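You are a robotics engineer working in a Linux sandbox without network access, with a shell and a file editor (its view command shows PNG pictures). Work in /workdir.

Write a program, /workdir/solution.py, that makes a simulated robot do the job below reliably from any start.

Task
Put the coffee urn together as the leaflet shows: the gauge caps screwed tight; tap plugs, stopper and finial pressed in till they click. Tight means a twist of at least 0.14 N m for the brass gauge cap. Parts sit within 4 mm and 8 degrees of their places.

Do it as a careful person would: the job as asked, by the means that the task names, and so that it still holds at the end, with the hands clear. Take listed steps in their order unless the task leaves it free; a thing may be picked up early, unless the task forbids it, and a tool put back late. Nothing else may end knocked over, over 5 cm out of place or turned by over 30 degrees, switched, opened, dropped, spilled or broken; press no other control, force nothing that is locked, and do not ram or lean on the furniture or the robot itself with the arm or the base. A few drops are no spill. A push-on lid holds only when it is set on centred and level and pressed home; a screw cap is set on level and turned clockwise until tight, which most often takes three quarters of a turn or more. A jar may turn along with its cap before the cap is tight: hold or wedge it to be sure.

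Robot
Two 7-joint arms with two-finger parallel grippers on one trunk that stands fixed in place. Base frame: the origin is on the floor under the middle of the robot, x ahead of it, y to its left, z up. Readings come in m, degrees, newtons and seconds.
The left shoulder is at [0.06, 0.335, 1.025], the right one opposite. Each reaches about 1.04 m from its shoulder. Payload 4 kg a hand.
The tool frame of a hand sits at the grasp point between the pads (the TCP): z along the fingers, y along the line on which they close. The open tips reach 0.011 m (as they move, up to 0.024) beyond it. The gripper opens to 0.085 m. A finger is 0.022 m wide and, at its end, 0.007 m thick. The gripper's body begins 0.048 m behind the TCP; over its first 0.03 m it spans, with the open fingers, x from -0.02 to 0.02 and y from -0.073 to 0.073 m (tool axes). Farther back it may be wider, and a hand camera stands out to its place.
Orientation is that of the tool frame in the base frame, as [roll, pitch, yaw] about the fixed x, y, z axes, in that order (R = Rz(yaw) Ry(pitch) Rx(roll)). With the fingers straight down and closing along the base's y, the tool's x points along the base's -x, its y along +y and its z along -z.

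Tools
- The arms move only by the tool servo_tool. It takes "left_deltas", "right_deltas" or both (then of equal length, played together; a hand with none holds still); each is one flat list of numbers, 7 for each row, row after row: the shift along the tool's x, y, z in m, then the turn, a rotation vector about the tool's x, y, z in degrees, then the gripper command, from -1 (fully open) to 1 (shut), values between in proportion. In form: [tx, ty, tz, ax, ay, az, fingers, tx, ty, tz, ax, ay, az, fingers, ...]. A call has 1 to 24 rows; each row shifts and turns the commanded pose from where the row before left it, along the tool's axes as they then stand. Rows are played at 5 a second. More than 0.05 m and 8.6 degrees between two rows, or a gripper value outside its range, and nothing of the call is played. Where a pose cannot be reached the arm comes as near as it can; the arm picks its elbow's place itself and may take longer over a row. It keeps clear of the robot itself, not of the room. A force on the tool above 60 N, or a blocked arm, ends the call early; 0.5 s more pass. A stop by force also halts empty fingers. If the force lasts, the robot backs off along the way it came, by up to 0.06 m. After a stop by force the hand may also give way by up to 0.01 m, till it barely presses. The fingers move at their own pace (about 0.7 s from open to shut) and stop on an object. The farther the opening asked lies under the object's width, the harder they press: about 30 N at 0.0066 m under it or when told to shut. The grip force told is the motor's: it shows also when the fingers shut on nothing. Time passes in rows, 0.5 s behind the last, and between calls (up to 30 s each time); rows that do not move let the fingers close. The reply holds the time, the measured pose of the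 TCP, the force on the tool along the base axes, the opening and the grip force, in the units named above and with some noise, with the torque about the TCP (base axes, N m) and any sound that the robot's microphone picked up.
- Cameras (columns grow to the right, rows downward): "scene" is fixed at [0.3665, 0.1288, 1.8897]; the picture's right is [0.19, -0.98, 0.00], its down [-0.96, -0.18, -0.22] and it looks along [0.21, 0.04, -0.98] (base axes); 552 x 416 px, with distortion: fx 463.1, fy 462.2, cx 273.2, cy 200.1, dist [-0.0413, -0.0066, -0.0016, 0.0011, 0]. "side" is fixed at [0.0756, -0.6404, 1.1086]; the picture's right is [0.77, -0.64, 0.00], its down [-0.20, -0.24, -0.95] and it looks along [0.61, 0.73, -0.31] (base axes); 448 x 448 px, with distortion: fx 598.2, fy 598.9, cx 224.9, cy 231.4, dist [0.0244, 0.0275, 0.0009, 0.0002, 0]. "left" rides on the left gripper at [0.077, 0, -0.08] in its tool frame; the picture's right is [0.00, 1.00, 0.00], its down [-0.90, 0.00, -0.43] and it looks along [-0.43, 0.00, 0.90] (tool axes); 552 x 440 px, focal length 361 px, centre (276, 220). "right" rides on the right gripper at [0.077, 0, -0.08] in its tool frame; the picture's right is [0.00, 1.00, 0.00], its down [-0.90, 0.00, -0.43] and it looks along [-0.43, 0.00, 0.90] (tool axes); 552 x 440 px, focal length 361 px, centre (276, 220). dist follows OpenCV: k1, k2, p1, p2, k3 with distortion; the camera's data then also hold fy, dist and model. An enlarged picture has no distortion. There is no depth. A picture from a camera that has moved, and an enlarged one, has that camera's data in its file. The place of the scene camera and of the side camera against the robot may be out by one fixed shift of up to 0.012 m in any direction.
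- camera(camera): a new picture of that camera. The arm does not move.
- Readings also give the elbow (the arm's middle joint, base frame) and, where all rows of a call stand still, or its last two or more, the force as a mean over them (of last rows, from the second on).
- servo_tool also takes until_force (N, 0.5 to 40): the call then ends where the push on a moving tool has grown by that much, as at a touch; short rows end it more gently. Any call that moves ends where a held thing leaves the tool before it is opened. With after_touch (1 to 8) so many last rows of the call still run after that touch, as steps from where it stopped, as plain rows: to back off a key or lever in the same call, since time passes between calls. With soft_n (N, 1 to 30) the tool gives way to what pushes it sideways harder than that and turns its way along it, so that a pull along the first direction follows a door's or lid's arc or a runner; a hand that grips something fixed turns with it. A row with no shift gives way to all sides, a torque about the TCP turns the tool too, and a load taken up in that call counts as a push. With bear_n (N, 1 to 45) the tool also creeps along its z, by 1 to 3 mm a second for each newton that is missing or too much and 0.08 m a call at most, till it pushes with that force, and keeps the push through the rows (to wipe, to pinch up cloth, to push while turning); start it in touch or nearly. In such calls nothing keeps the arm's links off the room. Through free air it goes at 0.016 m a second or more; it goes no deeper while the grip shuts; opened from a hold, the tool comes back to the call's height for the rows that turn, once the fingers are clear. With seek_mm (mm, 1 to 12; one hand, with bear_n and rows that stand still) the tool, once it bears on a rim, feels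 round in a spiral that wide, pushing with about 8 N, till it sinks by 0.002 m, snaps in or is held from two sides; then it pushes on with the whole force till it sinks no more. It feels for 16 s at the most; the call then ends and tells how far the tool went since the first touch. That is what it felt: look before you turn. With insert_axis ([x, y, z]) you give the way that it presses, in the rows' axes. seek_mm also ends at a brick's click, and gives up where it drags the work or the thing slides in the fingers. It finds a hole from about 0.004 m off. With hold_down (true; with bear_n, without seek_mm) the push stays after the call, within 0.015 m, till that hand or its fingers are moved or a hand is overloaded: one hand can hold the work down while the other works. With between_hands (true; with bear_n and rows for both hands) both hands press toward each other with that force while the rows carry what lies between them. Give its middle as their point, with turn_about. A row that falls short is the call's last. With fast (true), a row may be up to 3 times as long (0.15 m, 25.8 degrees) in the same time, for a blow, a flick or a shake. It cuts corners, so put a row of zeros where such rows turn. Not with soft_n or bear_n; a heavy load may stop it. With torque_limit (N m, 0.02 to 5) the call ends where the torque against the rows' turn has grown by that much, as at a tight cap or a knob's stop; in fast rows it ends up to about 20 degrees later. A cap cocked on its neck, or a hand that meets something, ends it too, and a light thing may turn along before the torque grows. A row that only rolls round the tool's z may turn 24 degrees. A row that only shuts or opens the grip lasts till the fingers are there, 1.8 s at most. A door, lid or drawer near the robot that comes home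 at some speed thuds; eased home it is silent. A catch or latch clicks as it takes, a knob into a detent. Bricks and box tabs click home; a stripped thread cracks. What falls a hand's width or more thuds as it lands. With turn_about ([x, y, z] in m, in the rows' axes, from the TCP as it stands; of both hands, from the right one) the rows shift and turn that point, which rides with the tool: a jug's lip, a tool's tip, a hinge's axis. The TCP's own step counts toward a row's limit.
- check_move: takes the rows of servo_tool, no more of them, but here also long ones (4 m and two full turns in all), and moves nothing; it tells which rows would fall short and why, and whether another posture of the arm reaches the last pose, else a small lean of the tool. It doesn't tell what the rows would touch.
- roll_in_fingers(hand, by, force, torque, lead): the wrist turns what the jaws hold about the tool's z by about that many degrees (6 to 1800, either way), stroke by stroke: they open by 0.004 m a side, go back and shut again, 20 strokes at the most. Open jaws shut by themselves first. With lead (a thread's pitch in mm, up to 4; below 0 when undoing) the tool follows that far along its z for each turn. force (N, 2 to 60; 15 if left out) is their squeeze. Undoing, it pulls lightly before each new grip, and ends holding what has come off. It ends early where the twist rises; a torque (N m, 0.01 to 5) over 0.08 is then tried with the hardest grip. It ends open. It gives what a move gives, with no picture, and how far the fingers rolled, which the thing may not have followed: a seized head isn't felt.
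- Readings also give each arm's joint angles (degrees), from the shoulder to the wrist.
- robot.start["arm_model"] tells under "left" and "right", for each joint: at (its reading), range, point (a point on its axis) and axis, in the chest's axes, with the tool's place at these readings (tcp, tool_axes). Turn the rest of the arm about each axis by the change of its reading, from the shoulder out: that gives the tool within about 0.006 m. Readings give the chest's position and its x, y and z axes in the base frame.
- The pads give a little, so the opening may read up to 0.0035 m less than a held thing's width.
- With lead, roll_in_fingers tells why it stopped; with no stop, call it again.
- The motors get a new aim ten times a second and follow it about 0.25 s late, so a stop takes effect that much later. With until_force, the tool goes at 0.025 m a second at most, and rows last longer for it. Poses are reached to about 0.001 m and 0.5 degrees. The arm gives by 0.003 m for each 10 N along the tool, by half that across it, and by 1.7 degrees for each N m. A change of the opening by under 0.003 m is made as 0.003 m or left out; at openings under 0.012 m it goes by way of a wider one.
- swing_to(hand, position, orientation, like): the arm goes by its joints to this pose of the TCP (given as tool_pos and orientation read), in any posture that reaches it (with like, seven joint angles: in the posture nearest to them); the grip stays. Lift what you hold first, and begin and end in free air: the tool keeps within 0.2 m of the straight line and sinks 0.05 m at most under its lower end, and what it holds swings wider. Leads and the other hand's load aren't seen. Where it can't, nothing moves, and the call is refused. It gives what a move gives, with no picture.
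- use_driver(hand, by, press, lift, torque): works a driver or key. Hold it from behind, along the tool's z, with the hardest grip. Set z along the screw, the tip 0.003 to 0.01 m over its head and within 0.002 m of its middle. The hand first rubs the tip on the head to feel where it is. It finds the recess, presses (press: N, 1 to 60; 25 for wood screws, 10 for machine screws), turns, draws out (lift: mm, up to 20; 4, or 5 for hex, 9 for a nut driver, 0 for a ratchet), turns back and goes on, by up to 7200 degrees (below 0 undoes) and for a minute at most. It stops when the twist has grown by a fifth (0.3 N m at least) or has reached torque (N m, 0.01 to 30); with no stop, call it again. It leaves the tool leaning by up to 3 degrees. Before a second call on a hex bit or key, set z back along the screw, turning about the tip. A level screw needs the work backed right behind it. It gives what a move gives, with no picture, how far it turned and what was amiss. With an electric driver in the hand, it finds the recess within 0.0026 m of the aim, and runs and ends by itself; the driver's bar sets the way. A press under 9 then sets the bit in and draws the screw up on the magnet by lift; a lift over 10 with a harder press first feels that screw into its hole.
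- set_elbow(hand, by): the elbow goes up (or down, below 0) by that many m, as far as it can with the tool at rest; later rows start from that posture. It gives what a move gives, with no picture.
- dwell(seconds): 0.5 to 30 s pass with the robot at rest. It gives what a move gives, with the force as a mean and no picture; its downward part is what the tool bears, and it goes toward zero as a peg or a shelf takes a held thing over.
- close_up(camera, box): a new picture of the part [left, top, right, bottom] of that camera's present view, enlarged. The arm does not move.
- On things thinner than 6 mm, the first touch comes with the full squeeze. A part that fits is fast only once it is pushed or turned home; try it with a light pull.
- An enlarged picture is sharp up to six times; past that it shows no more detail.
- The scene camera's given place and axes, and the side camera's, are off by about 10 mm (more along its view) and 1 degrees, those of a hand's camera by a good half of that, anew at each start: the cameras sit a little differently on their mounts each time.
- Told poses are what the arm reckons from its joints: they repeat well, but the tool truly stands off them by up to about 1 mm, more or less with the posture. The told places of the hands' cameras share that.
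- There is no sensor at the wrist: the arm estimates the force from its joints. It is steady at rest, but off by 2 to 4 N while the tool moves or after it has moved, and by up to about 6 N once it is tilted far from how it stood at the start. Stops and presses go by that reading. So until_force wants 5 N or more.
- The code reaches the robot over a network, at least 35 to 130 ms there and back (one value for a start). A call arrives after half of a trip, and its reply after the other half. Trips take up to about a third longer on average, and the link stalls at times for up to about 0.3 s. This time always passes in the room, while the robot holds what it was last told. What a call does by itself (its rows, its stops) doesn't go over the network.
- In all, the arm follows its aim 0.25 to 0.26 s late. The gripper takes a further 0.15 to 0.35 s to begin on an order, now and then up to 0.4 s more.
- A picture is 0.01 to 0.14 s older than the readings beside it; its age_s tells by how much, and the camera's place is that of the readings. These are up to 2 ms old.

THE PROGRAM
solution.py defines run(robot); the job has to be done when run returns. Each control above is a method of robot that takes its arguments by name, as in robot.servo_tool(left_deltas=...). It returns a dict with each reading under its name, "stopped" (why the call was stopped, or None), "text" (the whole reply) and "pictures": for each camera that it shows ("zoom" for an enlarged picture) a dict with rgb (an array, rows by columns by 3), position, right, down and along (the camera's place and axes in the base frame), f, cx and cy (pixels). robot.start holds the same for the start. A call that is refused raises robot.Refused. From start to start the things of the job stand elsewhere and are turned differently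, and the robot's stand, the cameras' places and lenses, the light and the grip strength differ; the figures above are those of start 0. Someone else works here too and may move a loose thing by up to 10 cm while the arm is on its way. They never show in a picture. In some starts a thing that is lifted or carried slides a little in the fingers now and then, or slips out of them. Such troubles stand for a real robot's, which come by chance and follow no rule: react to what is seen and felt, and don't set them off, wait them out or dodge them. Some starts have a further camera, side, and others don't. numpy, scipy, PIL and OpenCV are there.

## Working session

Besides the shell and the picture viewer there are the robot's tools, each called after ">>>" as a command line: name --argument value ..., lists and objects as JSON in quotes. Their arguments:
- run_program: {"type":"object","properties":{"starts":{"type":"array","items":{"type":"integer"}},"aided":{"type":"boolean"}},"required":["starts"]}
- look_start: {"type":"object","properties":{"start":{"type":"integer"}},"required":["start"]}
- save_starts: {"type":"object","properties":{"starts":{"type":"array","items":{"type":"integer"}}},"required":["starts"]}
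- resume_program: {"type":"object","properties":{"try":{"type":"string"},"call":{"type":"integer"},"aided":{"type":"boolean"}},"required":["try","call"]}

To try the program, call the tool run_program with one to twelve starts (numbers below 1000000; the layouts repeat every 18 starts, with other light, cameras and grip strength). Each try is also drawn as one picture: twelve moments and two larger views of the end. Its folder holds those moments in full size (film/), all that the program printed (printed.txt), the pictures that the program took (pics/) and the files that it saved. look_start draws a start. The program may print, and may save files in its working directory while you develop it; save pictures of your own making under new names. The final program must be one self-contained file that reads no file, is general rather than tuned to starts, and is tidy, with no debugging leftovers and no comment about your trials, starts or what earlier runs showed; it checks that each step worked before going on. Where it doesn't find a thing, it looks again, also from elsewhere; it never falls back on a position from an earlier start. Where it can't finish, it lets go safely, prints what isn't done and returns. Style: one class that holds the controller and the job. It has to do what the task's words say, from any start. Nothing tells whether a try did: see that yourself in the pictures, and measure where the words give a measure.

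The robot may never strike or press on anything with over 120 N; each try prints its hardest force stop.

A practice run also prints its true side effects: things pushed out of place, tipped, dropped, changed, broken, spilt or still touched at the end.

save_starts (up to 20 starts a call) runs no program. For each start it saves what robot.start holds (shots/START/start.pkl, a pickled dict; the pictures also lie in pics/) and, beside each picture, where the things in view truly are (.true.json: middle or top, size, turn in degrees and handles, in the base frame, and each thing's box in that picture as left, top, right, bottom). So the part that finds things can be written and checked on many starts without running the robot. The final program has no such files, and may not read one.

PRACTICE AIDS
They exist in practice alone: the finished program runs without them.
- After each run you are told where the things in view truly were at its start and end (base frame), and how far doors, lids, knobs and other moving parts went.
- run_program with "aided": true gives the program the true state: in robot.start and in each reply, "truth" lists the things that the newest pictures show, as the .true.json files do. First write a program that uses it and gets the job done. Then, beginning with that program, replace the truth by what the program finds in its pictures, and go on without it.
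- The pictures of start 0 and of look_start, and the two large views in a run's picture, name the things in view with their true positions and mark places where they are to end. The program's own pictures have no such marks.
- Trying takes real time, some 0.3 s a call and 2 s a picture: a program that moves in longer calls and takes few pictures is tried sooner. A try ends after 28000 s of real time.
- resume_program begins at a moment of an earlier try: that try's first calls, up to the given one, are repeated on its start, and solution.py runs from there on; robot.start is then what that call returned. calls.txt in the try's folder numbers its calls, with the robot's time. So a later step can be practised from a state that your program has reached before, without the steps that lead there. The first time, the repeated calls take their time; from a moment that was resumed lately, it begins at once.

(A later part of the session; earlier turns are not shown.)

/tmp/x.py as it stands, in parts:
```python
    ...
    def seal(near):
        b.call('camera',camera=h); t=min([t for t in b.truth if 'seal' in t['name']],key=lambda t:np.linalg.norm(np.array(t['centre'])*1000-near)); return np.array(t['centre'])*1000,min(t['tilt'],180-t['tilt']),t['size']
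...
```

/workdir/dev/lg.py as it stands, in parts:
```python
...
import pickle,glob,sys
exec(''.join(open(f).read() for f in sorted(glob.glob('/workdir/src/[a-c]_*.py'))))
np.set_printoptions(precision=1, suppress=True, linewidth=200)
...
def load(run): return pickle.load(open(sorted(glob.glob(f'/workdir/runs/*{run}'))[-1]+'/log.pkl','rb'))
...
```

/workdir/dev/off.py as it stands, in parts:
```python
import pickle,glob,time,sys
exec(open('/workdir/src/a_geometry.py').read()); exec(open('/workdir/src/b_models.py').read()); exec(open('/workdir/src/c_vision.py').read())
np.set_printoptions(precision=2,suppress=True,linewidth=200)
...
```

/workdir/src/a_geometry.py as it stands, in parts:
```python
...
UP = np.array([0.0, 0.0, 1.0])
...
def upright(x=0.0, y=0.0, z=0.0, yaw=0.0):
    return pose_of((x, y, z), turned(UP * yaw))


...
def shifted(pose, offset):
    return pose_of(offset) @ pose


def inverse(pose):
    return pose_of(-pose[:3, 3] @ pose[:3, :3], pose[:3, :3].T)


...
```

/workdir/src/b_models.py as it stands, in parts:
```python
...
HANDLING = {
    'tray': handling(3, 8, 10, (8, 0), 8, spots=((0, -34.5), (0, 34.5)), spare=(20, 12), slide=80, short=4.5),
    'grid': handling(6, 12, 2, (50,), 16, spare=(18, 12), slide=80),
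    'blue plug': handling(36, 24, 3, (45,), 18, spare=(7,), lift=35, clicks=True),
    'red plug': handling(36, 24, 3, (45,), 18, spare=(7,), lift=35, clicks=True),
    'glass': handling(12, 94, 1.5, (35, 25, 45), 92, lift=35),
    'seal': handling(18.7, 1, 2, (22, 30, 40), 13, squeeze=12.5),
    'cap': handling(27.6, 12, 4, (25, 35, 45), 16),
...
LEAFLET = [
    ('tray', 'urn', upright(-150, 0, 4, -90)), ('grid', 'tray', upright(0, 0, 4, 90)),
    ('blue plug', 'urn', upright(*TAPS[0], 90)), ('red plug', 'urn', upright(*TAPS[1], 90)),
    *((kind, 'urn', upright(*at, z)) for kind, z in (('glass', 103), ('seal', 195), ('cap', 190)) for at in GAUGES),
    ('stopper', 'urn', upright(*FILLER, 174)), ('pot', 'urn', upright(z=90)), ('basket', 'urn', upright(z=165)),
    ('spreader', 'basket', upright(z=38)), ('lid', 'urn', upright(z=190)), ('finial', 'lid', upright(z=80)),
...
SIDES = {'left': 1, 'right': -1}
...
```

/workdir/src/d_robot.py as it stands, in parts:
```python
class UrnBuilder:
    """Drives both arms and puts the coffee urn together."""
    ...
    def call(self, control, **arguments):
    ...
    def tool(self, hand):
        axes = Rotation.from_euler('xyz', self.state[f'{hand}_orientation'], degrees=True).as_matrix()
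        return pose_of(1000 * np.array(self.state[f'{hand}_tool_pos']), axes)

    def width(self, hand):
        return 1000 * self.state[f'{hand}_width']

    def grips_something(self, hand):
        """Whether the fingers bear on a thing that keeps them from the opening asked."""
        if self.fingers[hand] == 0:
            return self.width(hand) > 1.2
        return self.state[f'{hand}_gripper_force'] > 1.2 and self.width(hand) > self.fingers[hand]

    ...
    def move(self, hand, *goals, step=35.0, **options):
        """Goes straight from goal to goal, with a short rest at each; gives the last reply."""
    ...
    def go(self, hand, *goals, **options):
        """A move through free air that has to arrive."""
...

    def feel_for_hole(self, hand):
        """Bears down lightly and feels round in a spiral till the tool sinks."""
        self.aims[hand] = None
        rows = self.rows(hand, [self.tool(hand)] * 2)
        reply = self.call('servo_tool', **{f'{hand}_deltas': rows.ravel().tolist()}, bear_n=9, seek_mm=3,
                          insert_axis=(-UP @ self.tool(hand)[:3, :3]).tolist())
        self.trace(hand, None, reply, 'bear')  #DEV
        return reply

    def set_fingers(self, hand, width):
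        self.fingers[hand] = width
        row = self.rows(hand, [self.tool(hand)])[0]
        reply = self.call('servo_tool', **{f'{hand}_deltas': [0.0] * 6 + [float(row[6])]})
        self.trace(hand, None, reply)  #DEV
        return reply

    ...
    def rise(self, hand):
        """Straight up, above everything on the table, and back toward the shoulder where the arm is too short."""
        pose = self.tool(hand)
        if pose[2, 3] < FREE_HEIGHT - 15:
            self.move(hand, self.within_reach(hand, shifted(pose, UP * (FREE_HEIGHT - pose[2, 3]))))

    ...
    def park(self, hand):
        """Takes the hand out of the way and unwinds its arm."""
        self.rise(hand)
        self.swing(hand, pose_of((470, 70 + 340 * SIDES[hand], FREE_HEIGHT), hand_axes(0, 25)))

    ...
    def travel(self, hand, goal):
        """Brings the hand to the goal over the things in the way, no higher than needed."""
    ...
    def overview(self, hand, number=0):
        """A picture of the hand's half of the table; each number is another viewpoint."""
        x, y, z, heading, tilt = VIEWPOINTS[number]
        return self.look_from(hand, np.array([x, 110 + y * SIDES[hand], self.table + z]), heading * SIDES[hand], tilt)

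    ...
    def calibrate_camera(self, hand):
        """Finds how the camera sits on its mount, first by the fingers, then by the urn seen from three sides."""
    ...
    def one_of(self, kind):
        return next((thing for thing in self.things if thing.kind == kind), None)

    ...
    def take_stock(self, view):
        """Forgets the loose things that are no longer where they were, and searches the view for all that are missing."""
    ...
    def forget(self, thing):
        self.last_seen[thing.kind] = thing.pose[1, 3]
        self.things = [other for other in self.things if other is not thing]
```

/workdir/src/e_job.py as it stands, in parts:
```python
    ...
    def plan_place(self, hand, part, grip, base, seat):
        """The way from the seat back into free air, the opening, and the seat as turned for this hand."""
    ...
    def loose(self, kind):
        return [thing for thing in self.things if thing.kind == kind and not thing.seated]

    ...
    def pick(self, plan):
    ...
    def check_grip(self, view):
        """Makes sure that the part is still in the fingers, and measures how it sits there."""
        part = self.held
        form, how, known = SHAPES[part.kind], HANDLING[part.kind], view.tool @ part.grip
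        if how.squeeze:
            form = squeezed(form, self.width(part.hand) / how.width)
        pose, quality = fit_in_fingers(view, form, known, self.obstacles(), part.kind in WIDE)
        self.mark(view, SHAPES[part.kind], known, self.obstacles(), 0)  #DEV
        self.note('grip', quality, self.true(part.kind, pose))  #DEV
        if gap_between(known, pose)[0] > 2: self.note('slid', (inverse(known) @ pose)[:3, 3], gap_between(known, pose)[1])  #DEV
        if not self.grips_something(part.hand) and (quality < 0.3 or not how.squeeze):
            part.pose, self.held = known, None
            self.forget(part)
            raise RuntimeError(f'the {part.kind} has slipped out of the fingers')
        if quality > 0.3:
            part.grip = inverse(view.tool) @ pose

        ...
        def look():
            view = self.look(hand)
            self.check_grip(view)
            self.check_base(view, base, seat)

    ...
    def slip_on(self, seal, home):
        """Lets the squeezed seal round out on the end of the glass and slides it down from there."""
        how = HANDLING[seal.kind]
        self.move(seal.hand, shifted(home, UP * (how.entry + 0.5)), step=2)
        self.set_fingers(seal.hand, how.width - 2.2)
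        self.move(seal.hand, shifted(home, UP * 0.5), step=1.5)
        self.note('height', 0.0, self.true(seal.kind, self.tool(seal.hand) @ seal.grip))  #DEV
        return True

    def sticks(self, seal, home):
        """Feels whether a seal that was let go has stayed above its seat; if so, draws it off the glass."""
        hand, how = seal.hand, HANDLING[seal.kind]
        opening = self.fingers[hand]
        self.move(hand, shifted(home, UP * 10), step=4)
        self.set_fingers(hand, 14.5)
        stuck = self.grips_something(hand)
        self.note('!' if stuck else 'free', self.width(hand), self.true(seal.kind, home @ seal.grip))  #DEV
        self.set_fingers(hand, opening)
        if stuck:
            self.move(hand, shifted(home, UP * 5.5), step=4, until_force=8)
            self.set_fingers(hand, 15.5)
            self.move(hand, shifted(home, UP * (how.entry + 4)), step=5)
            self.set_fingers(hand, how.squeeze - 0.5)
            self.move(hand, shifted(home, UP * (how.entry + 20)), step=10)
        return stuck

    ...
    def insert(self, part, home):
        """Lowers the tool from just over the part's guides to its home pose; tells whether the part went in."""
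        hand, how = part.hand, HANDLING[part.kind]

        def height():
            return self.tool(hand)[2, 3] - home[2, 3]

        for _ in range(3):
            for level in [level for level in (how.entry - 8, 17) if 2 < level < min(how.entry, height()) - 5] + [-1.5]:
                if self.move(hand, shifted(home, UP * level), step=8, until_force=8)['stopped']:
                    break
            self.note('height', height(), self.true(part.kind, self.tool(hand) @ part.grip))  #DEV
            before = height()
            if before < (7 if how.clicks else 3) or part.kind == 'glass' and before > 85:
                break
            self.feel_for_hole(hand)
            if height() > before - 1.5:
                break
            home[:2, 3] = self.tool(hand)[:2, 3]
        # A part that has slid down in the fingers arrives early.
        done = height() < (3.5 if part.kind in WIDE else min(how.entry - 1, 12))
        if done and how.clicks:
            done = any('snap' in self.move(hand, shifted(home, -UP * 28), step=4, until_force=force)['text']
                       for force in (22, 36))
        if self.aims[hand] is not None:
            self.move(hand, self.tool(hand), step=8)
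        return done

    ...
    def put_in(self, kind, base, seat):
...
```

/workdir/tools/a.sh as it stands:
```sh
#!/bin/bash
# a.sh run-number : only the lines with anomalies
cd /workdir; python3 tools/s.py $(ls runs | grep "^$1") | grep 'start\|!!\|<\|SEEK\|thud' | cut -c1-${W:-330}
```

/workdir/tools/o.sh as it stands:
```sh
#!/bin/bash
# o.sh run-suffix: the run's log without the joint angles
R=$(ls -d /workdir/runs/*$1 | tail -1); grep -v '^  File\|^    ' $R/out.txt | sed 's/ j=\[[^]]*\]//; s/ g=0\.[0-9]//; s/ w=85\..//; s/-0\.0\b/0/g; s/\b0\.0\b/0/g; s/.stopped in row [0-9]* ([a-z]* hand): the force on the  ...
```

```bash
cd /workdir; W=260 tools/a.sh 045; python3 tools/s.py 045_start15; grep -h "free\|  ! " runs/045*/out.txt
```

```text
045_start10
p26 tray l c11 T0 b0.72 g0.69 B0.68 g0.71 <slid [-1.5 0.0 -2.7] 0.04> g0.77 h-0.4 S[-151.6 -0.2 5.0] 0.73
p89 cap r c1 T25 b0.65 g0.60 g0.65 B0.72 g0.58 B0.72 h12.7 SEEK h-0.7 S[-0.1 0.3 -0.9] 0.69 0.71 B0.74 r920.0 r143.0
045_start11
p32 grid l c14 T50 b0.66 g0.90 <slid [0.5 -0.2 2.0] 0.48> g0.77 <slid [0.2 0.1 -6.6] 1.04> B0.76 g0.58 h1.7
p71 seal r c11 T22 b0.83 g0.72 g0.61 B0.75 g0.61 B0.75 h0.0[0.2 0.3 -2.9] <#238 the held thing left the tool> S[0.9 0.4 1.1] 0.80 0.81
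p78 seal r c10 T22 b0.84 g0.72 g0.58 B0.68 g0.57 B0.68 h0.0[-0.9 0.3 -4.8] <! 17.70 | true-est [-0.2 0.5 1.0] tilt 0> !! seal: the seal got stuck on the end of the glass
p90 cap r c1 T25 b0.71 g0.64 g0.61[-0.5 0.4 -2.6]t2 B0.74 g0.65 B0.74 h3.2[-1.0 0.3 -2.8] SEEK S[-0.1 -0.1 1.2] 0.76 0.72 B0.79 r920.0 r143.0
p98 cap r c1 T25 b0.64 <#353 the held thing left the tool> !! cap: the right hand did not get where it should: stopped in row 5 (right hand): the held thing left the tool;  g0.03[-3.8 -4.5 -26.7] !! cap: the cap has slipped out of the fingers
p117 pot l c4 T30 b0.61 g0.51 g0.55t2 g0.59t2 h89.7t2 SEEK h-0.2 S[-0.7 0.7 -1.2] 0.67 0.66
045_start13
p69 seal r c12 T30 b0.84 <#215 the held thing left the tool> <#216 the held thing left the tool> !! seal: the right hand did not get where it should: stopped in row 3 (right hand): the held thing left the tool; g0.40[-1.5 -0.8 -22.8] g0.05[-81.5 -204.2 -230.7]
p111 pot l c4 T30 b0.63 g0.55 g0.56 g0.56 h92.0 SEEK h-0.5 S[0.9 0.7 -0.3] 0.64 0.65
p118 basket l c1 T30 b0.79 g0.67t4 <slid [1.4 -4.9 -3.1] 3.91> *thud <#419 the held thing left the tool> !! basket: the left hand did not get where it should: stopped in row 9 (left hand): the held thing left the tool; g0.01[18.1 -7.6 -238.5] !! basket: the ba
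p130 spreader l c8 T20 b0.29[-3.6 -0.7 -1.1] g0.37 <slid [-2.8 -0.0 -0.3] 0.17> g0.71 B0.65 g0.75 B0.62 h0.2 S[-0.3 0.1 0] 0.52 0.61
045_start14
p71 seal r c11 T30 b0.87 g0.80 g0.70 B0.74 g0.70 B0.74 h0.0[-1.5 -1.3 3.5]t24 <! 17.90 | true-est [-1.1 -1.0 8.7] tilt 23> !! seal: the seal got stuck on the end of the glass
p76 seal r c11 T30 b0.88 !! seal: the fingers did not get round the seal
p86 seal r c10 T22 b0.84 !! seal: the fingers did not get round the seal
p119 pot l c4 T30 b0.61 g0.49 <slid [0.3 -0.8 -2.3] 0.56> g0.50[-0.2 1.1 2.9] g0.51[-0.2 1.6 2.6] h-0.5[-0.6 0.5 3.4] S[-0.2 1.0 0] 0.63 0.67
p140 lid r c2 T45 b0.50 g0.52 g0.54 g0.56 h4.1 SEEK h0.5 S[-0.4 -0.1 -0.1] 0.61 0.66
045_start15
p27 tray l c10 T0 b0.71 g0.71 B0.70 g0.69t4 <slid [-5.8 -1.0 -9.3] 2.53> g0.76[-0.4 -0.5 2.4]t2 h-1.1[-0.3 0.2 2.9] S[-151.6 0.6 4.9] 0.72
p34 grid l c16 T50 b0.66 g0.94 <slid [0.5 0.0 2.0] 0.27> g0.90 B0.77 g0.62 h1.1
p57 glass r c8 T35 b0.04[4.8 12.0 0] !! glass: the glass is no longer where it was
p68 glass r c8 T35 b0.08[-3.6 3.3 0.1] !! glass: the glass is no longer where it was
p72 glass r c8 T35 b0.05[4.6 11.0 0] !! glass: the glass is no longer where it was
p76 glass r c8 T35 b0.04[5.3 10.7 0.1] !! glass: the glass is no longer where it was
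p80 glass r c8 T35 b0.05[4.8 10.6 0] !! glass: the glass is no longer where it was
p84 glass r c8 T35 b0.04[4.7 10.5 0] !! glass: the glass is no longer where it was !! RuntimeError: the glass is no longer where it was
045_start15
p27 tray l c10 T0 b0.71 g0.71 B0.70 g0.69t4 <slid [-5.8 -1.0 -9.3] 2.53> g0.76[-0.4 -0.5 2.4]t2 h-1.1[-0.3 0.2 2.9] S[-151.6 0.6 4.9] 0.72
p34 grid l c16 T50 b0.66 g0.94 <slid [0.5 0.0 2.0] 0.27> g0.90 B0.77 g0.62 h1.1
p40 blue plug r c4 T45 b0.40 g0.46 g0.41 B0.67 g0.38 B0.65 h4.3 *snap S[0.1 0 -1.0] 0.44 0.54
p47 red plug r c1 T45 b0.39 g0.47 g0.40 B0.67 g0.41 h4.6 *snap S[0.6 -0.8 0] 0.44 0.49
p57 glass r c8 T35 b0.04[4.8 12.0 0] !! glass: the glass is no longer where it was
p59 glass r c8 T35 b0.43 g0.56 g0.64 B0.72 g0.68 B0.74 h-0.8 S[0.8 0.5 -1.0] 0.56 0.24
p68 glass r c8 T35 b0.08[-3.6 3.3 0.1] !! glass: the glass is no longer where it was
p72 glass r c8 T35 b0.05[4.6 11.0 0] !! glass: the glass is no longer where it was
p76 glass r c8 T35 b0.04[5.3 10.7 0.1] !! glass: the glass is no longer where it was
p80 glass r c8 T35 b0.05[4.8 10.6 0] !! glass: the glass is no longer where it was
p84 glass r c8 T35 b0.04[4.7 10.5 0] !! glass: the glass is no longer where it was !! RuntimeError: the glass is no longer where it was
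   free 14.90 | true-est [1.0 0.4 1.9] tilt 7
   free 14.90 | true-est [1.1 0.3 -0.2] tilt 0
   free 9.90 | true-est [0.8 0.6 -0.6] tilt 0
   ! 17.70 | true-est [-0.2 0.5 1.0] tilt 0
   free 14.80 | true-est [-0.3 0.4 -0.2] tilt 0
   free 14.00 | true-est [0.7 0.8 0.2] tilt 0
   free 14.80 | true-est [0.6 0.1 0.5] tilt 0
   ! 17.90 | true-est [-1.1 -1.0 8.7] tilt 23
   free 14.70 | true-est [0.2 0.2 -0.1] tilt 0
   free 14.50 | true-est [0.1 -0.9 -0.2] tilt 0
```

```bash
cd /workdir && tools/o.sh 045_start11 | awk '/^#23[4-9]|^#24[0-5]|^#26[3-9]|^#27[0-5]/,/^XXX/' | head -42 | cut -c1-200; echo; tools/o.sh 045_start14 | grep -B7 "did not get round" | cut -c1-200; echo;  tools/o.sh 045_start13 | grep -A6 -B6 "^#215" | cut -c1-200
```

```text
#234 t=340 r [622.6 148.6 956.4]  F[-1.9 -1.9 0.3] w=16.9 g=1.4 
#235 t=343 r [623.1 149.0 944.7] e[0.6 0.3 1.8][0.2 -0.1 0.1] F[-2.5 -2.2 4.5] w=17.9 g=6.6 
   height 0.00 | true-est [0.2 0.3 -2.9] tilt 0
#236 t=344 r [623.0 148.9 944.5]  F[-1.5 -1.6 0.3] w=26.0 
#237 t=346 r [622.1 148.6 949.9] e[-0.4 -0.1 -2.5][0.1 0 0] F[-0.7 -1.4 -0.3] w=26.0 
#238 t=347 r [622.7 148.9 951.6]  F[-1.9 -1.3 2.1] w=9.9 g=13.1 ['stopped in row 1 (right hand): the held thing left the tool; the commanded pose is now the measured one']
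   free 9.90 | true-est [0.8 0.6 -0.6] tilt 0
#239 t=348 r [622.7 148.9 951.5]  F[-1.0 -1.5 0] w=25.2 
#240 t=350 r [622.0 149.3 994.1] e[-0.7 0.4 0.6][0 0 0.1] F[-1.2 -1.0 -0.5] w=25.2  p75
#242 t=352 r [544.3 71.2 1008.6] e[0 -0.3 -0.5][0.1 -0.1 -0.1] F[-0.5 0.6 -1.5] w=25.2  p76
   seated seal [0.9 0.4 1.1] 0.80 0.81 | true-est [-0.1 0.2 -1.6] tilt 0 at [-93.0 40.0 199.0] z [195.0 204.0] yaw -90.0
#245 t=355 r [570.2 -163.3 1099.1] e[0.2 -0.2 -0.3][0.1 0.2 -0.1] F[-0.7 -0.6 -1.3]  p77
   pick seal right 9.74 31.70 15.00 158.00
#248 t=359 r [553.4 -98.4 787.0] e[0.9 -0.4 -0.4][-0.2 0 0] F[-0.9 -1.1 -1.3] w=32.0  p78
   before [0 -0.9 -0.1] 0.84 | true-est [-0.4 0.7 -0.2] tilt 0
#250 t=360 r [552.8 -99.4 772.1] e[0.3 -0.4 -0.1][-0.2 0 0] F[-1.2 -1.4 -1.0] w=32.0 
#251 t=362 r [552.5 -98.3 747.9] e[0 0.7 0.7][0.3 0.1 0] F[-1.7 -1.5 -1.9] w=32.0 
#252 t=364 r [552.5 -98.2 748.1]  F[-1.8 -1.1 -1.2] w=13.5 g=3.8 
#253 t=366 r [553.2 -99.0 787.5] e[0.7 0 0.3][-0.2 -0.1 0] F[-0.1 -1.1 -1.1] w=13.5 g=4.3  p79
   grip 0.72 | true-est [-0.7 -0.3 0.5] tilt 1
   place 7.57 30.00
#256 t=370 r [621.6 68.4 978.6] e[-0.4 -0.1 -0.8][0 0 0.2] F[-0.7 -0.3 -0.2] w=13.5 g=4.1  p80
   grip 0.58 | true-est [0.1 -0.3 0.4] tilt 1
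   base urn [-0.4 0 -0.3] 0.06 0.68
#258 t=371 r [621.6 68.7 962.9] e[-0.1 0.2 0.7][0.1 0 -0.3] F[-0.7 -1.3 -0.6] w=13.5 g=4.2  p81
   grip 0.57 | true-est [0.1 0.4 0.1] tilt 1
   base urn [0.3 0.1 -0.1] -0.01 0.68
#260 t=373 r [622.0 68.4 959.2] e[0.1 -0.3 -0.8][0.1 0 0.2] F[-1.0 -1.8 -0.4] w=13.5 g=4.6 
#261 t=374 r [621.9 68.4 957.2] e[0 -0.3 0.7][-0.2 0 -0.1] F[-1.7 -1.8 -0.1] w=13.5 g=4.4 
#262 t=375 r [621.9 68.4 957.6]  F[-1.6 -2.1 0.3] w=16.4 
#263 t=378 r [622.6 68.9 947.8] e[0.7 0.2 4.3][-0.1 0.1 -0.1] F[-1.7 -3.6 7.5] w=17.9 g=5.0 
   height 0.00 | true-est [-0.9 0.3 -4.8] tilt 0
#264 t=380 r [622.5 68.9 947.6]  F[-0.6 -2.4 1.6] w=25.5 
#265 t=381 r [621.4 68.9 948.3] e[-0.5 0.2 -4.7][-0.1 0.1 -0.1] F[0 -1.4 1.4] w=25.5 
#266 t=382 r [621.6 68.7 948.4]  F[-0.1 -1.2 1.8] w=17.7 g=11.6 
   ! 17.70 | true-est [-0.2 0.5 1.0] tilt 0
#267 t=383 r [621.6 68.7 948.4]  F[-0.2 -1.2 1.4] w=26.0 
#268 t=385 r [622.4 68.5 947.2] e[0.5 -0.2 -1.3][0.2 0.1 0.3] F[-1.4 -0.9 1.2] w=26.0 
#269 t=386 r [622.2 68.4 948.1]  F[-1.5 -1.0 1.1] w=17.9 g=12.0 
#270 t=388 r [621.2 69.1 959.5] e[-0.7 0.4 -0.5][0.2 0.1 -0.2] F[-2.7 -1.1 0] w=17.9 g=12.3 
#271 t=389 r [621.2 69.1 959.4]  F[-2.7 -1.0 0.2] w=17.9 g=32.3 
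#272 t=390 r [621.8 68.6 976.3] e[-0.1 -0.1 0.3][-0.3 0 -0.2] F[-1.9 -1.1 -1.3] w=17.9 g=31.9 

#248 t=342 r [522.7 -43.0 786.4] e[-0.8 -1.5 -0.9][-0.3 0 0.1] F[0.6 -1.8 0.3] w=31.5  p76
   before [0.1 -0.1 -0.1] 0.88 | true-est [0.4 0.3 -0.2] tilt 0
#250 t=343 r [524.5 -41.5 772.2] e[0.9 0.1 0.1][0.2 0.2 0] F[0.8 -1.9 0] w=31.5 
#251 t=344 r [523.7 -42.1 747.4] e[0.1 -0.5 0.3][-0.3 -0.4 0] F[0.2 -1.7 0.2] w=31.5 
#252 t=346 r [523.7 -42.0 747.6]  F[0.8 -1.5 0.3] w=12.4 g=6.4 
#253 t=347 r [523.7 -42.0 747.5]  F[0.8 -1.5 0.3] w=32.0 
#254 t=349 r [524.1 -41.7 786.8] e[0.5 -0.1 -0.3][0.2 0.1 0.1] F[0.9 -2.1 -1.9] w=32.0 
seal: the fingers did not get round the seal
--
#288 t=391 r [620.9 -55.8 786.9] e[-0.4 0.1 -0.5][-0.2 0 0.2] F[-0.6 -1.9 -0.8] w=31.5  p86
   before [-1.0 -0.3 -0.1] 0.84 | true-est [0 -0.2 -0.2] tilt 0
#290 t=392 r [620.7 -56.4 772.0] e[0.4 -0.1 -0.3][0.3 0.1 -0.3] F[0.3 -2.1 0.9] w=31.5 
#291 t=394 r [620.4 -56.3 747.3] e[0.1 0 0][-0.2 0 0.2] F[0.1 -0.7 0.1] w=31.5 
#292 t=395 r [620.3 -56.1 747.5]  F[-0.1 -1.5 0.2] w=12.4 g=7.0 
#293 t=396 r [620.4 -56.1 747.5]  F[0 -1.5 0.1] w=32.0 
#294 t=398 r [619.6 -56.4 787.1] e[-0.7 -0.1 -0.2][-0.1 0 -0.2] F[0.1 -0.3 -0.6] w=32.0 
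seal: the fingers did not get round the seal

#208 t=291 r [575.6 -167.5 1115.3] e[0.3 -0.3 0][0.3 0.1 0.2] F[0.6 2.9 2.2]  p68
   pick seal right 12.46 31.70 30.00 150.00
#211 t=296 r [535.4 -57.2 785.5] e[-0.4 -1.4 -1.0][-0.1 0.3 -0.2] F[3.6 1.2 1.1] w=32.0  p69
   before [1.3 -0.6 -0.1] 0.84 | true-est [0 0.1 0.6] tilt 0
#213 t=297 r [537.5 -56.7 770.6] e[0.4 -0.3 -0.8][-0.2 -0.2 0.3] F[0.2 1.6 2.4] w=32.0 
#214 t=299 r [536.7 -56.5 746.7] e[-0.4 -0.1 0.3][-0.1 0.3 -0.2] F[1.7 0.8 1.2] w=32.0 
#215 t=301 r [536.8 -56.4 747.3]  F[2.2 1.1 2.8] w=12.7 g=3.9 ['stopped in row 1 (right hand): the held thing left the tool; the commanded pose is now the measured one']
#216 t=302 r [536.7 -56.4 770.4] e[-0.4 0 -16.0][-0.1 0.2 -0.2] F[0.6 0.4 0] w=12.0 ['stopped in row 3 (right hand): the held thing left the tool; the commanded pose is now the measured one']
seal: the right hand did not get where it should: stopped in row 3 (right hand): the held thing left the tool; the commanded pose is now the measured one p70
   grip 0.40 | true-est [-1.5 -0.8 -22.8] tilt 0
   place 8.93 30.00
#219 t=306 r [616.5 146.6 978.4] e[-0.1 0 0.4][0.2 -0.1 0.1] F[1.1 0.5 -1.0] w=12.0  p71
   grip 0.05 | true-est [-81.5 -204.2 -230.7] tilt 0
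```

```bash
cd /workdir && grep "confirm glass\|confirm rack" runs/045_start15/out.txt; python3 tools/pv.py 045_start15 55:58 66:68 c=3 s=0.8 n=1
```

```text
   confirm rack [647.9 -210.3 719.4] 0.55 0.49 ()
   confirm glass [651.8 -192.8 724.5] 0.31 0.41 ()
   confirm glass [651.6 -135.9 724.3] 0.23 0.41 ()
   confirm glass [652.0 -192.3 724.4] 0.38 0.34 ()
   confirm glass [652.2 -192.8 724.5] 0.39 0.28 ()
   confirm glass [651.6 -192.5 724.4] 0.40 0.32 ()
   confirm glass [652.1 -192.4 724.5] 0.40 0.28 ()
   confirm glass [651.2 -192.5 724.5] 0.27 0.22 ()
```

View /workdir/v/a.png

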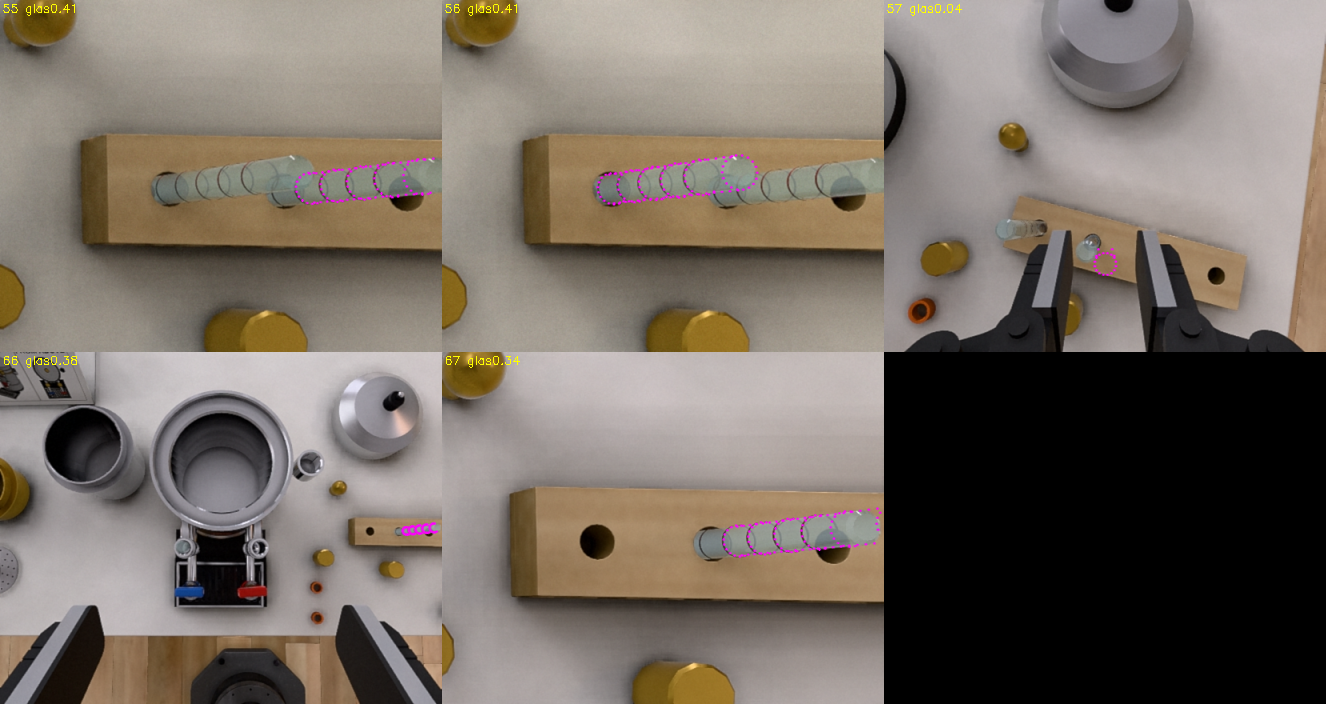

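```bash
cd /workdir && tools/o.sh 045_start11 | awk '/^#272/{f=1} f{print; if(++n>24)exit}' | cut -c1-170; python3 tools/s.py 045_start11 | grep seal;  python3 tools/s.py 045_start13 | grep "seal\|basket"; tools/o.sh 045_start14 | awk '/^#23[0-9]/{f=1} f{print; if(++n>22)exit}' | cut -c1-150
```

```text
#272 t=390 r [621.8 68.6 976.3] e[-0.1 -0.1 0.3][-0.3 0 -0.2] F[-1.9 -1.1 -1.3] w=17.9 g=31.9 
#274 t=394 r [553.4 -98.9 788.1] e[1.5 0.3 -0.1][0.1 -0.2 0.2] F[-1.3 -0.4 1.1] w=17.9 g=32.0 
#275 t=396 r [551.3 -99.3 751.8] e[-0.6 -0.1 3.1][0.1 -0.2 0.1] F[-0.3 -1.4 0.5] w=17.9 g=31.3 [STOP]
#276 t=398 r [551.3 -99.3 751.7]  F[-0.3 -1.5 0.2] w=32.0 
#277 t=399 r [551.7 -99.5 791.7] e[0.4 -0.2 0][0.1 0 0] F[0 -0.1 0.5] w=32.0 
seal: the seal got stuck on the end of the glass
#279 t=402 r [570.2 -162.9 1099.1] e[0.2 0.2 -0.3][-0.2 0.1 0] F[-1.7 -0.6 -1.8]  p82
   pick seal right 9.74 31.70 15.00 158.00
#282 t=407 r [552.8 -97.4 788.6] e[0.3 1.6 1.4][0.2 0 -0.1] F[-1.9 -2.5 -0.3] w=31.2  p83
   before [-0.1 -0.1 -0.1] 0.81 | true-est [-0.3 0.8 -0.1] tilt 0
#284 t=408 r [553.0 -99.9 771.9] e[0.5 -0.9 -0.2][0.2 0 -0.1] F[-1.7 -0.8 0.6] w=31.2 
#285 t=410 r [552.6 -98.9 747.2] e[0.1 0.1 0.1][-0.1 0 0.3] F[-1.7 -0.6 -1.7] w=31.2 
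#286 t=412 r [552.6 -98.8 747.5]  F[-2.0 -0.9 -1.0] w=13.5 g=4.1 
#287 t=414 r [552.5 -99.0 787.0] e[0 0 -0.1][-0.1 0 0.2] F[-1.8 -0.1 -1.4] w=13.5 g=4.0  p84
   grip 0.71 | true-est [0 -0.1 0.1] tilt 0
   place 9.84 30.00
#290 t=417 r [622.4 69.5 977.0] e[-0.2 0.2 -1.1][-0.3 0.1 -0.2] F[-0.9 -2.6 -0.8] w=13.5 g=3.7  p85
   grip 0.59 | true-est [-0.3 0.2 -2.8] tilt 0
   base urn [-0.2 -0.2 -0.1] 0.01 0.69
#292 t=419 r [622.1 69.2 961.5] e[0 0.3 0.4][0.3 -0.1 0.3] F[-2.9 -2.0 -0.2] w=13.5 g=4.5  p86
   grip 0.59 | true-est [-1.0 0.3 -2.3] tilt 0
   base urn [0.3 0.2 0.3] 0.02 0.68
#294 t=420 r [622.7 69.0 960.0] e[0.3 -0.1 0.6][-0.1 0 -0.2] F[-2.0 -0.7 -0.4] w=13.5 g=4.1 
#295 t=422 r [622.0 69.1 957.1] e[-0.4 0 1.2][0 -0.1 -0.2] F[-1.7 -1.1 1.7] w=13.5 g=4.1 
#296 t=423 r [622.1 69.3 955.1]  F[-2.0 -0.9 -1.1] w=16.9 g=1.8 
p71 seal r c11 T22 b0.83 g0.72 g0.61 B0.75 g0.61 B0.75 h0.0[0.2 0.3 -2.9] <#238 the held thing left the tool> S[0.9 0.4 1.1] 0.80 0.81
p78 seal r c10 T22 b0.84 g0.72 g0.58 B0.68 g0.57 B0.68 h0.0[-0.9 0.3 -4.8] <! 17.70 | true-est [-0.2 0.5 1.0] tilt 0> !! seal: the seal got stuck on the end of the glass
p83 seal r c10 T22 b0.81 g0.71 g0.59[-0.3 0.2 -2.8] B0.69 g0.59[-1.0 0.3 -2.3] B0.68 h0.0[-0.1 0.2 -2.8] S[0.5 0.9 2.0] 0.71 0.80[-0.8 -0.5 -2.3]
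p69 seal r c12 T30 b0.84 <#215 the held thing left the tool> <#216 the held thing left the tool> !! seal: the right hand did not get where it should: stopped in row 3 (right hand): the held thing left the tool; g0.40[-1.5 -0.8 -22.8] g0.05[-81.5 -204.2 -230.7] !! seal: the seal has slipped out of the fingers
p74 seal r c12 T30 b0.84 g0.80 g0.64 B0.66 g0.64 B0.66 h0.0[1.1 0.3 -2.5] S[0 1.1 1.0] 0.79 0.73
p81 seal r c10 T22 b0.81 g0.68 g0.59 B0.66 g0.59 B0.69 h0.0[0.4 -0.3 7.8]t5 S[0.8 -0.2 0.1] 0.72 0.76
p118 basket l c1 T30 b0.79 g0.67t4 <slid [1.4 -4.9 -3.1] 3.91> *thud <#419 the held thing left the tool> !! basket: the left hand did not get where it should: stopped in row 9 (left hand): the held thing left the tool; g0.01[18.1 -7.6 -238.5] !! basket: the basket has slipped out of the fingers
p123 basket l c1 T30 b0.79 g0.71 g0.69 g0.69 h-0.3 S[0.8 -0.8 -0.2] 0.78 0.74
#230 t=315 r [619.0 148.0 946.2]  F[1.0 -1.6 0.1] w=26.0 
#231 t=316 r [618.5 147.3 947.7] e[-0.3 -0.5 -4.5][-0.4 0.1 0.2] F[1.0 -1.4 0] w=26.0 
#232 t=317 r [618.5 147.3 947.8]  F[1.0 -1.5 0.1] w=17.9 g=15.0 
   ! 17.90 | true-est [-1.1 -1.0 8.7] tilt 23
#233 t=319 r [618.5 147.3 947.8]  F[0.9 -1.5 0.1] w=25.5 
#234 t=320 r [619.0 147.6 947.6] e[0.2 -0.2 -0.1][0.1 0.2 0.1] F[-1.1 -1.2 0.1] w=25.5 
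#235 t=321 r [619.0 148.4 948.1]  F[0.4 -2.7 -0.3] w=17.9 g=11.1 
#236 t=322 r [618.8 147.8 959.6] e[0 0 0.4][0.1 0.2 0.2] F[0.7 -1.4 -2.0] w=17.9 g=11.4 
#237 t=324 r [618.8 147.8 959.6]  F[0.8 -1.5 -1.9] w=17.9 g=22.5 
#238 t=325 r [618.5 147.6 975.0] e[-0.3 -0.2 -0.2][0.1 -0.2 0.2] F[0.6 -1.7 0.5] w=17.9 g=21.9 
#240 t=329 r [522.8 -41.5 788.0] e[-0.4 -0.1 0.9][-0.2 0.2 -0.1] F[0.6 -1.6 0] w=17.9 g=22.6 
#241 t=332 r [523.8 -41.5 748.1] e[0.6 -0.1 0.5][-0.1 -0.2 -0.2] F[-0.4 -2.8 1.2] w=17.9 g=22.0 
#242 t=333 r [522.7 -42.0 748.0]  F[0.7 -2.3 0.1] w=31.5 
#243 t=334 r [523.4 -42.2 787.6] e[0.7 -0.2 -0.4][0 0 0] F[0.2 -2.4 -0.3] w=31.5 
seal: the seal got stuck on the end of the glass
#245 t=337 r [580.0 -164.2 1094.8] e[-0.1 -0.3 0.1][0.3 0 0.1] F[1.4 -1.9 -0.8]  p75
   pick seal right 11.18 31.70 30.00 150.00
#248 t=342 r [522.7 -43.0 786.4] e[-0.8 -1.5 -0.9][-0.3 0 0.1] F[0.6 -1.8 0.3] w=31.5  p76
   before [0.1 -0.1 -0.1] 0.88 | true-est [0.4 0.3 -0.2] tilt 0
#250 t=343 r [524.5 -41.5 772.2] e[0.9 0.1 0.1][0.2 0.2 0] F[0.8 -1.9 0] w=31.5 
#251 t=344 r [523.7 -42.1 747.4] e[0.1 -0.5 0.3][-0.3 -0.4 0] F[0.2 -1.7 0.2] w=31.5 
#252 t=346 r [523.7 -42.0 747.6]  F[0.8 -1.5 0.3] w=12.4 g=6.4 
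#253 t=347 r [523.7 -42.0 747.5]  F[0.8 -1.5 0.3] w=32.0 
```

```bash
cd /workdir && python3 - <<'EOF'
import pickle,glob
d=pickle.load(open(sorted(glob.glob('shots/*/start.pkl'))[0],'rb'))
for h in('left','right'):
    m=d['arm_model'][h]
    js=m['joints'] if 'joints' in m else m
    print(h,[ (j['range']) for j in js] if isinstance(js,list) else m)
EOF
grep -h -B12 "held thing left" runs/0[34]*/out.txt | grep "pick \|held thing left" | grep -v "^seal\|^cap\|^basket\|^grid\|^spreader" | cut -c1-110 | tail -30; cat runs/045_start13/calls.txt | sed -n '416,420p' | cut -c1-300; grep "^#41[5-9]" runs/045_start13/out.txt | cut -c1-330;  grep "^#35[0-3]" runs/045_start11/out.txt | cut -c1-330
```

```text
left {'at': [-2.95, 22.5, -44.32, 85.78, 15.95, 78.23, 137.65], 'range': [[-175.0, 175.0], [-126.0, 126.0], [-175.0, 175.0], [2.0, 145.0], [-175.0, 175.0], [-117.0, 117.0], [-175.0, 175.0]], 'point': [[0.06, 0.33, -0.1284], [0.0597, 0.3354, 0.0], [0.1398, 0.3459, 0.1944], [0.2163, 0.3453, 0.3904], [0.363, 0.2028, 0.3494], [0.4394, 0.1327, 0.3277], [0.4393, 0.1329, 0.1603]], 'axis': [[0.0, 0.0, -1.0], [-0.0515, 0.9987, 0.0], [0.3821, 0.0197, 0.9239], [0.6079, 0.7477, -0.2673], [0.7223, -0.6605, -0.205], [0.6751, 0.7377, 0.0017], [0.0004, 0.002, -1.0]], 'slides': [False, False, False, False, False, False, False], 'tcp': [0.4394, 0.1332, 0.0182], 'tool_axes': [[-1.0, 0.002, -0.0004], [0.002, 1.0, 0.002], [0.0004, 0.002, -1.0]]}
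right {'at': [-36.41, 19.82, -74.41, 89.77, 19.15, 84.93, 141.21], 'range': [[-175.0, 175.0], [-126.0, 126.0], [-175.0, 175.0], [2.0, 145.0], [-175.0, 175.0], [-117.0, 117.0], [-175.0, 175.0]], 'point': [[0.06, -0.33, -0.1284], [0.0568, -0.3343, 0.0], [0.1104, -0.3818, 0.1979], [0.1642, -0.4193, 0.3979], [0.3224, -0.2844, 0.3818], [0.4045, -0.2181, 0.3726], [0.4046, -0.2179, 0.2051]], 'axis': [[0.0, 0.0, 1.0], [0.5935, 0.8048, 0.0], [-0.2729, 0.2012, -0.9408], [-0.5698, 0.7541, 0.3266], [-0.7763, -0.6243, 0.0873], [-0.6267, 0.7792, -0.0003], [-0.001, -0.0005, 1.0]], 'slides': [False, False, False, False, False, False, False], 'tcp': [0.4047, -0.2178, 0.0631], 'tool_axes': [[-1.0, -0.0003, -0.001], [-0.0003, 1.0, 0.0005], [0.001, 0.0005, -1.0]]}
   pick spreader left 7.72 31 15.00 160.00
#469 t=935 l [663.6 221.9 1001.5] e[-51.5 112.8 -3.7][0.3 -0.6 10.4] F[-1.8 0.3 -0.2] w=0.0 g=32.3 j=[15,30,7,
#90 t=174 l [518.9 106.3 932.8] e[-78.7 -19.3 -86.0][31.8 30.3 -78.1] F[0.1 1.6 0.8] w=0.0 g=19.3 j=[19,34,-12
tray: the left hand did not get where it should: stopped in row 6 (left hand): the held thing left the tool; t
#111 t=228 r [448.5 110.0 768.1] e[0.3 0.2 -0.4][-0.3 -0.0 0.0] F[-0.9 -0.5 1.3] w=0.0 g=21.2 j=[35,58,-28,73,
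tray: the right hand did not get where it should: stopped in row 1 (right hand): the held thing left the tool;
RuntimeError: the right hand did not get where it should: stopped in row 1 (right hand): the held thing left t
   pick seal right 8.56 31.70 30.00 160.00
#262 t=363 r [633.1 -32.0 747.1]  F[0.2 0.0 0.5] w=17.3 g=0.5 j=[20,54,-13,86,24,22,-16] ['stopped in row 1 (r
   pick grid left 13.43 24 -0.40 130.00
#88 t=149 l [637.0 292.0 794.7] e[-0.1 -0.2 -0.4][-0.0 -0.0 -0.3] F[1.1 -2.2 0.4] w=0.0 g=32.5 j=[-20,56,-36,1
   pick grid left 13.35 24 -0.45 130.00
#97 t=157 l [635.2 284.9 915.1] e[163.1 176.4 131.1][-0.0 0.0 -0.3] F[-1.0 1.9 0.9] w=0.0 g=19.1 j=[-16,33,-31
   pick seal right 10.68 31.70 30.00 150.00
#252 t=382 r [522.3 -41.7 747.8]  F[-0.5 0.4 -3.1] w=16.8 g=1.8 j=[37,46,6,118,10,-14,-14] ['stopped in row 1 
#238 t=347 r [622.7 148.9 951.6]  F[-1.9 -1.3 2.1] w=9.9 g=13.1 j=[28,52,-31,52,27,59,-8] ['stopped in row 1 (
   pick cap right 1.25 40.60 30.00 155.00
#353 t=590 r [642.1 -64.7 785.0] e[0.6 1.3 -12.9][-0.2 -0.0 0.1] F[-1.6 -0.1 -0.7] w=0.0 g=28.2 j=[12,50,-19,9
   pick seal right 12.46 31.70 30.00 150.00
#215 t=301 r [536.8 -56.4 747.3]  F[2.2 1.1 2.8] w=12.7 g=3.9 j=[30,46,0,117,2,-13,-2] ['stopped in row 1 (rig
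#216 t=302 r [536.7 -56.4 770.4] e[-0.4 -0.0 -16.0][-0.1 0.2 -0.2] F[0.6 0.4 0.0] w=12.0 g=0.0 j=[30,43,0,117,
   pick basket left 0.95 20.50 15.00 150.00
#419 t=750 l [714.9 394.5 1037.3] e[27.4 320.6 6.4][-2.8 1.5 38.4] F[1.2 -3.1 -2.4] w=0.0 g=24.4 j=[0,28,8,78,
416 746.8 s servo_tool
417 746.9 s camera
418 748.0 s check_move
419 750.4 s servo_tool
420 750.5 s camera
#415 t=745 l [719.7 447.7 796.9]  F[0.7 -4.3 -0.3] w=4.0 g=26.5 j=[-5,48,7,92,-7,10,-1] 
#416 t=747 l [718.2 447.7 837.2] e[-0.6 0.1 -0.0][-0.1 0.1 -0.1] F[0.7 -3.6 -2.4] w=4.0 g=26.1 j=[-5,44,7,91,-6,15,-1] 
#419 t=750 l [714.9 394.5 1037.3] e[27.4 320.6 6.4][-2.8 1.5 38.4] F[1.2 -3.1 -2.4] w=0.0 g=24.4 j=[0,28,8,78,-3,43,-1] ['heard: thud','stopped in row 9 (left hand): the held thing left the tool; the commanded pose is now the measured one']
#350 t=586 r [640.7 -65.9 783.0] e[-0.8 0.1 0.1][0.0 0.0 -0.2] F[-1.8 -0.5 -1.6] w=40.3 g=0.0 j=[12,49,-17,93,35,16,-23] 
#351 t=588 r [641.3 -66.3 758.0] e[-0.2 -0.3 0.1][0.4 0.1 0.3] F[-1.3 -0.9 0.1] w=40.3 g=0.0 j=[13,52,-16,93,36,13,-23] 
#352 t=589 r [641.5 -66.8 758.4]  F[-1.2 -0.7 0.8] w=27.3 g=40.8 j=[13,52,-15,93,36,13,-23] 
#353 t=590 r [642.1 -64.7 785.0] e[0.6 1.3 -12.9][-0.2 -0.0 0.1] F[-1.6 -0.1 -0.7] w=0.0 g=28.2 j=[12,50,-19,92,37,18,-24] ['stopped in row 5 (right hand): the held thing left the tool; the commanded pose is now the measured one']
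```

```bash
cd /workdir && cat > dev/drop.py <<'EOF'

# ---- forced drops
import random
DROPS={}
_call3=UrnBuilder.call
def _call4(self,control,**k):
    part=self.held
    if control=='servo_tool' and part is not None and DROPS.get(part.kind) and 'until_force' not in k and not getattr(self,'placing',0):
        h=part.hand; key=h+'_deltas'
        if key in k:
            rows=np.array(k[key]).reshape(-1,7)
            if not hasattr(part,'fuse'): part.fuse=self.rng.randint(3,22)
            if np.abs(rows[:,:3]).max()>1e-4:
                if part.fuse<len(rows):
                    DROPS[part.kind]-=1; i=part.fuse; del part.fuse
                    rows=rows[:i+3].copy(); rows[max(i-1,0):,6]=1-(max(self.width(h),HANDLING[part.kind].width)+4)/42.5
                    rows=np.r_[rows,[[0]*6+[rows[-1,6]]]]
                    _call3(self,control,**{key:rows[:24].ravel().tolist()})
                    r=_call3(self,control,**{key:[0.]*6+[1-self.fingers[h]/42.5]})
                    self.note('!','forced drop',part.kind,self.tool(h)[:3,3]); self.dropped=True
                    return {**r,'stopped':'the held thing left the tool'}
                part.fuse-=len(rows)
    return _call3(self,control,**k)
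UrnBuilder.call=_call4
_init=UrnBuilder.__init__
def _init2(self,robot):
    _init(self,robot); self.rng=random.Random(int(abs(robot.start['left_tool_pos'][0]*1e5)+np.asarray(robot.start['pictures']['left']['rgb']).sum()))
UrnBuilder.__init__=_init2
EOF
cat > dev/y1.py <<'EOF'
def _build(self):
    for hand in SIDES: self.park(hand)
    for hand in SIDES:
        self.calibrate_camera(hand); self.take_stock(self.overview(hand))
    for kind,base,seat in LEAFLET[:2]: self.put_in(kind,self.one_of(base),seat)
    urn=self.one_of('urn')
    for kind,base,seat in LEAFLET[2:11]+[('finial','urn',upright(z=270)),('spreader','urn',upright(z=215)),('lid','urn',upright(z=190)),('basket','urn',upright(z=165)),('pot','urn',upright(z=120))]:
        try:
            if not self.loose(kind): continue
            plan=self.plan(kind,urn,seat); DROPS[kind]=1; part=plan.part
            self.pick(plan)
            way=self.plan_place(plan.hand,part,inverse(part.grip),urn,seat)[1]
            self.travel(plan.hand,way[-1])
            part.fuse=0; self.go(plan.hand,shifted(way[-1],-UP*4),step=1)
        except Exception as e: print(kind,str(e)[:60])
        DROPS[kind]=0; self.held=None; self.forget(part)
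        self.call('dwell',seconds=2.0); self.rise(plan.hand); self.look(plan.hand)
    for hand in SIDES:
        for n in (0,1,2,4): self.overview(hand,n)
    for t in self.truth: print('TRUE',t['name'],t['centre'],t['tilt'],t['yaw'])
UrnBuilder.build=_build
EOF
python3 - <<'EOF'
def sub(path, old, new):
    s=open(path).read(); assert s.count(old)==1, (path,old,s.count(old)); open(path,'w').write(s.replace(old,new))
A,B,C,D,E=['/workdir/src/'+n for n in ('a_geometry.py','b_models.py','c_vision.py','d_robot.py','e_job.py')]
sub(B,"squeeze=12.5","squeeze=13")
sub(D,"        return self.state[f'{hand}_gripper_force'] > 1.2 and self.width(hand) > self.fingers[hand]","        return self.state[f'{hand}_gripper_force'] > 1.2")
sub(E,"        if not self.grips_something(part.hand) and (quality < 0.3 or not how.squeeze):","        if not self.grips_something(part.hand):")
sub(E,"        self.move(seal.hand, shifted(home, UP * 0.5), step=1.5)\n","        self.move(seal.hand, shifted(home, UP * 0.5), step=1.5, until_force=25)\n        self.ease_off(seal.hand)\n")
sub(E,'''        if self.aims[hand] is not None:
            self.move(hand, self.tool(hand), step=8)
        return done''','''        self.ease_off(hand)
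        return done''')
sub(D,"    def feel_for_hole(self, hand):",'''    def ease_off(self, hand):
        """Takes the aim back to where something holds the tool."""
        if self.aims[hand] is not None:
            self.move(hand, self.tool(hand), step=8)

    def feel_for_hole(self, hand):''')
sub(E,"stuck = self.grips_something(hand)","stuck = self.grips_something(hand) and self.width(hand) > 14")
sub(E,"self.set_fingers(hand, how.squeeze - 0.5)","self.set_fingers(hand, how.squeeze - 1)")
EOF
cat dev/drop.py dev/y1.py > /tmp/x.py; tools/build.sh /tmp/x.py
```

```text
1428 solution.py
```

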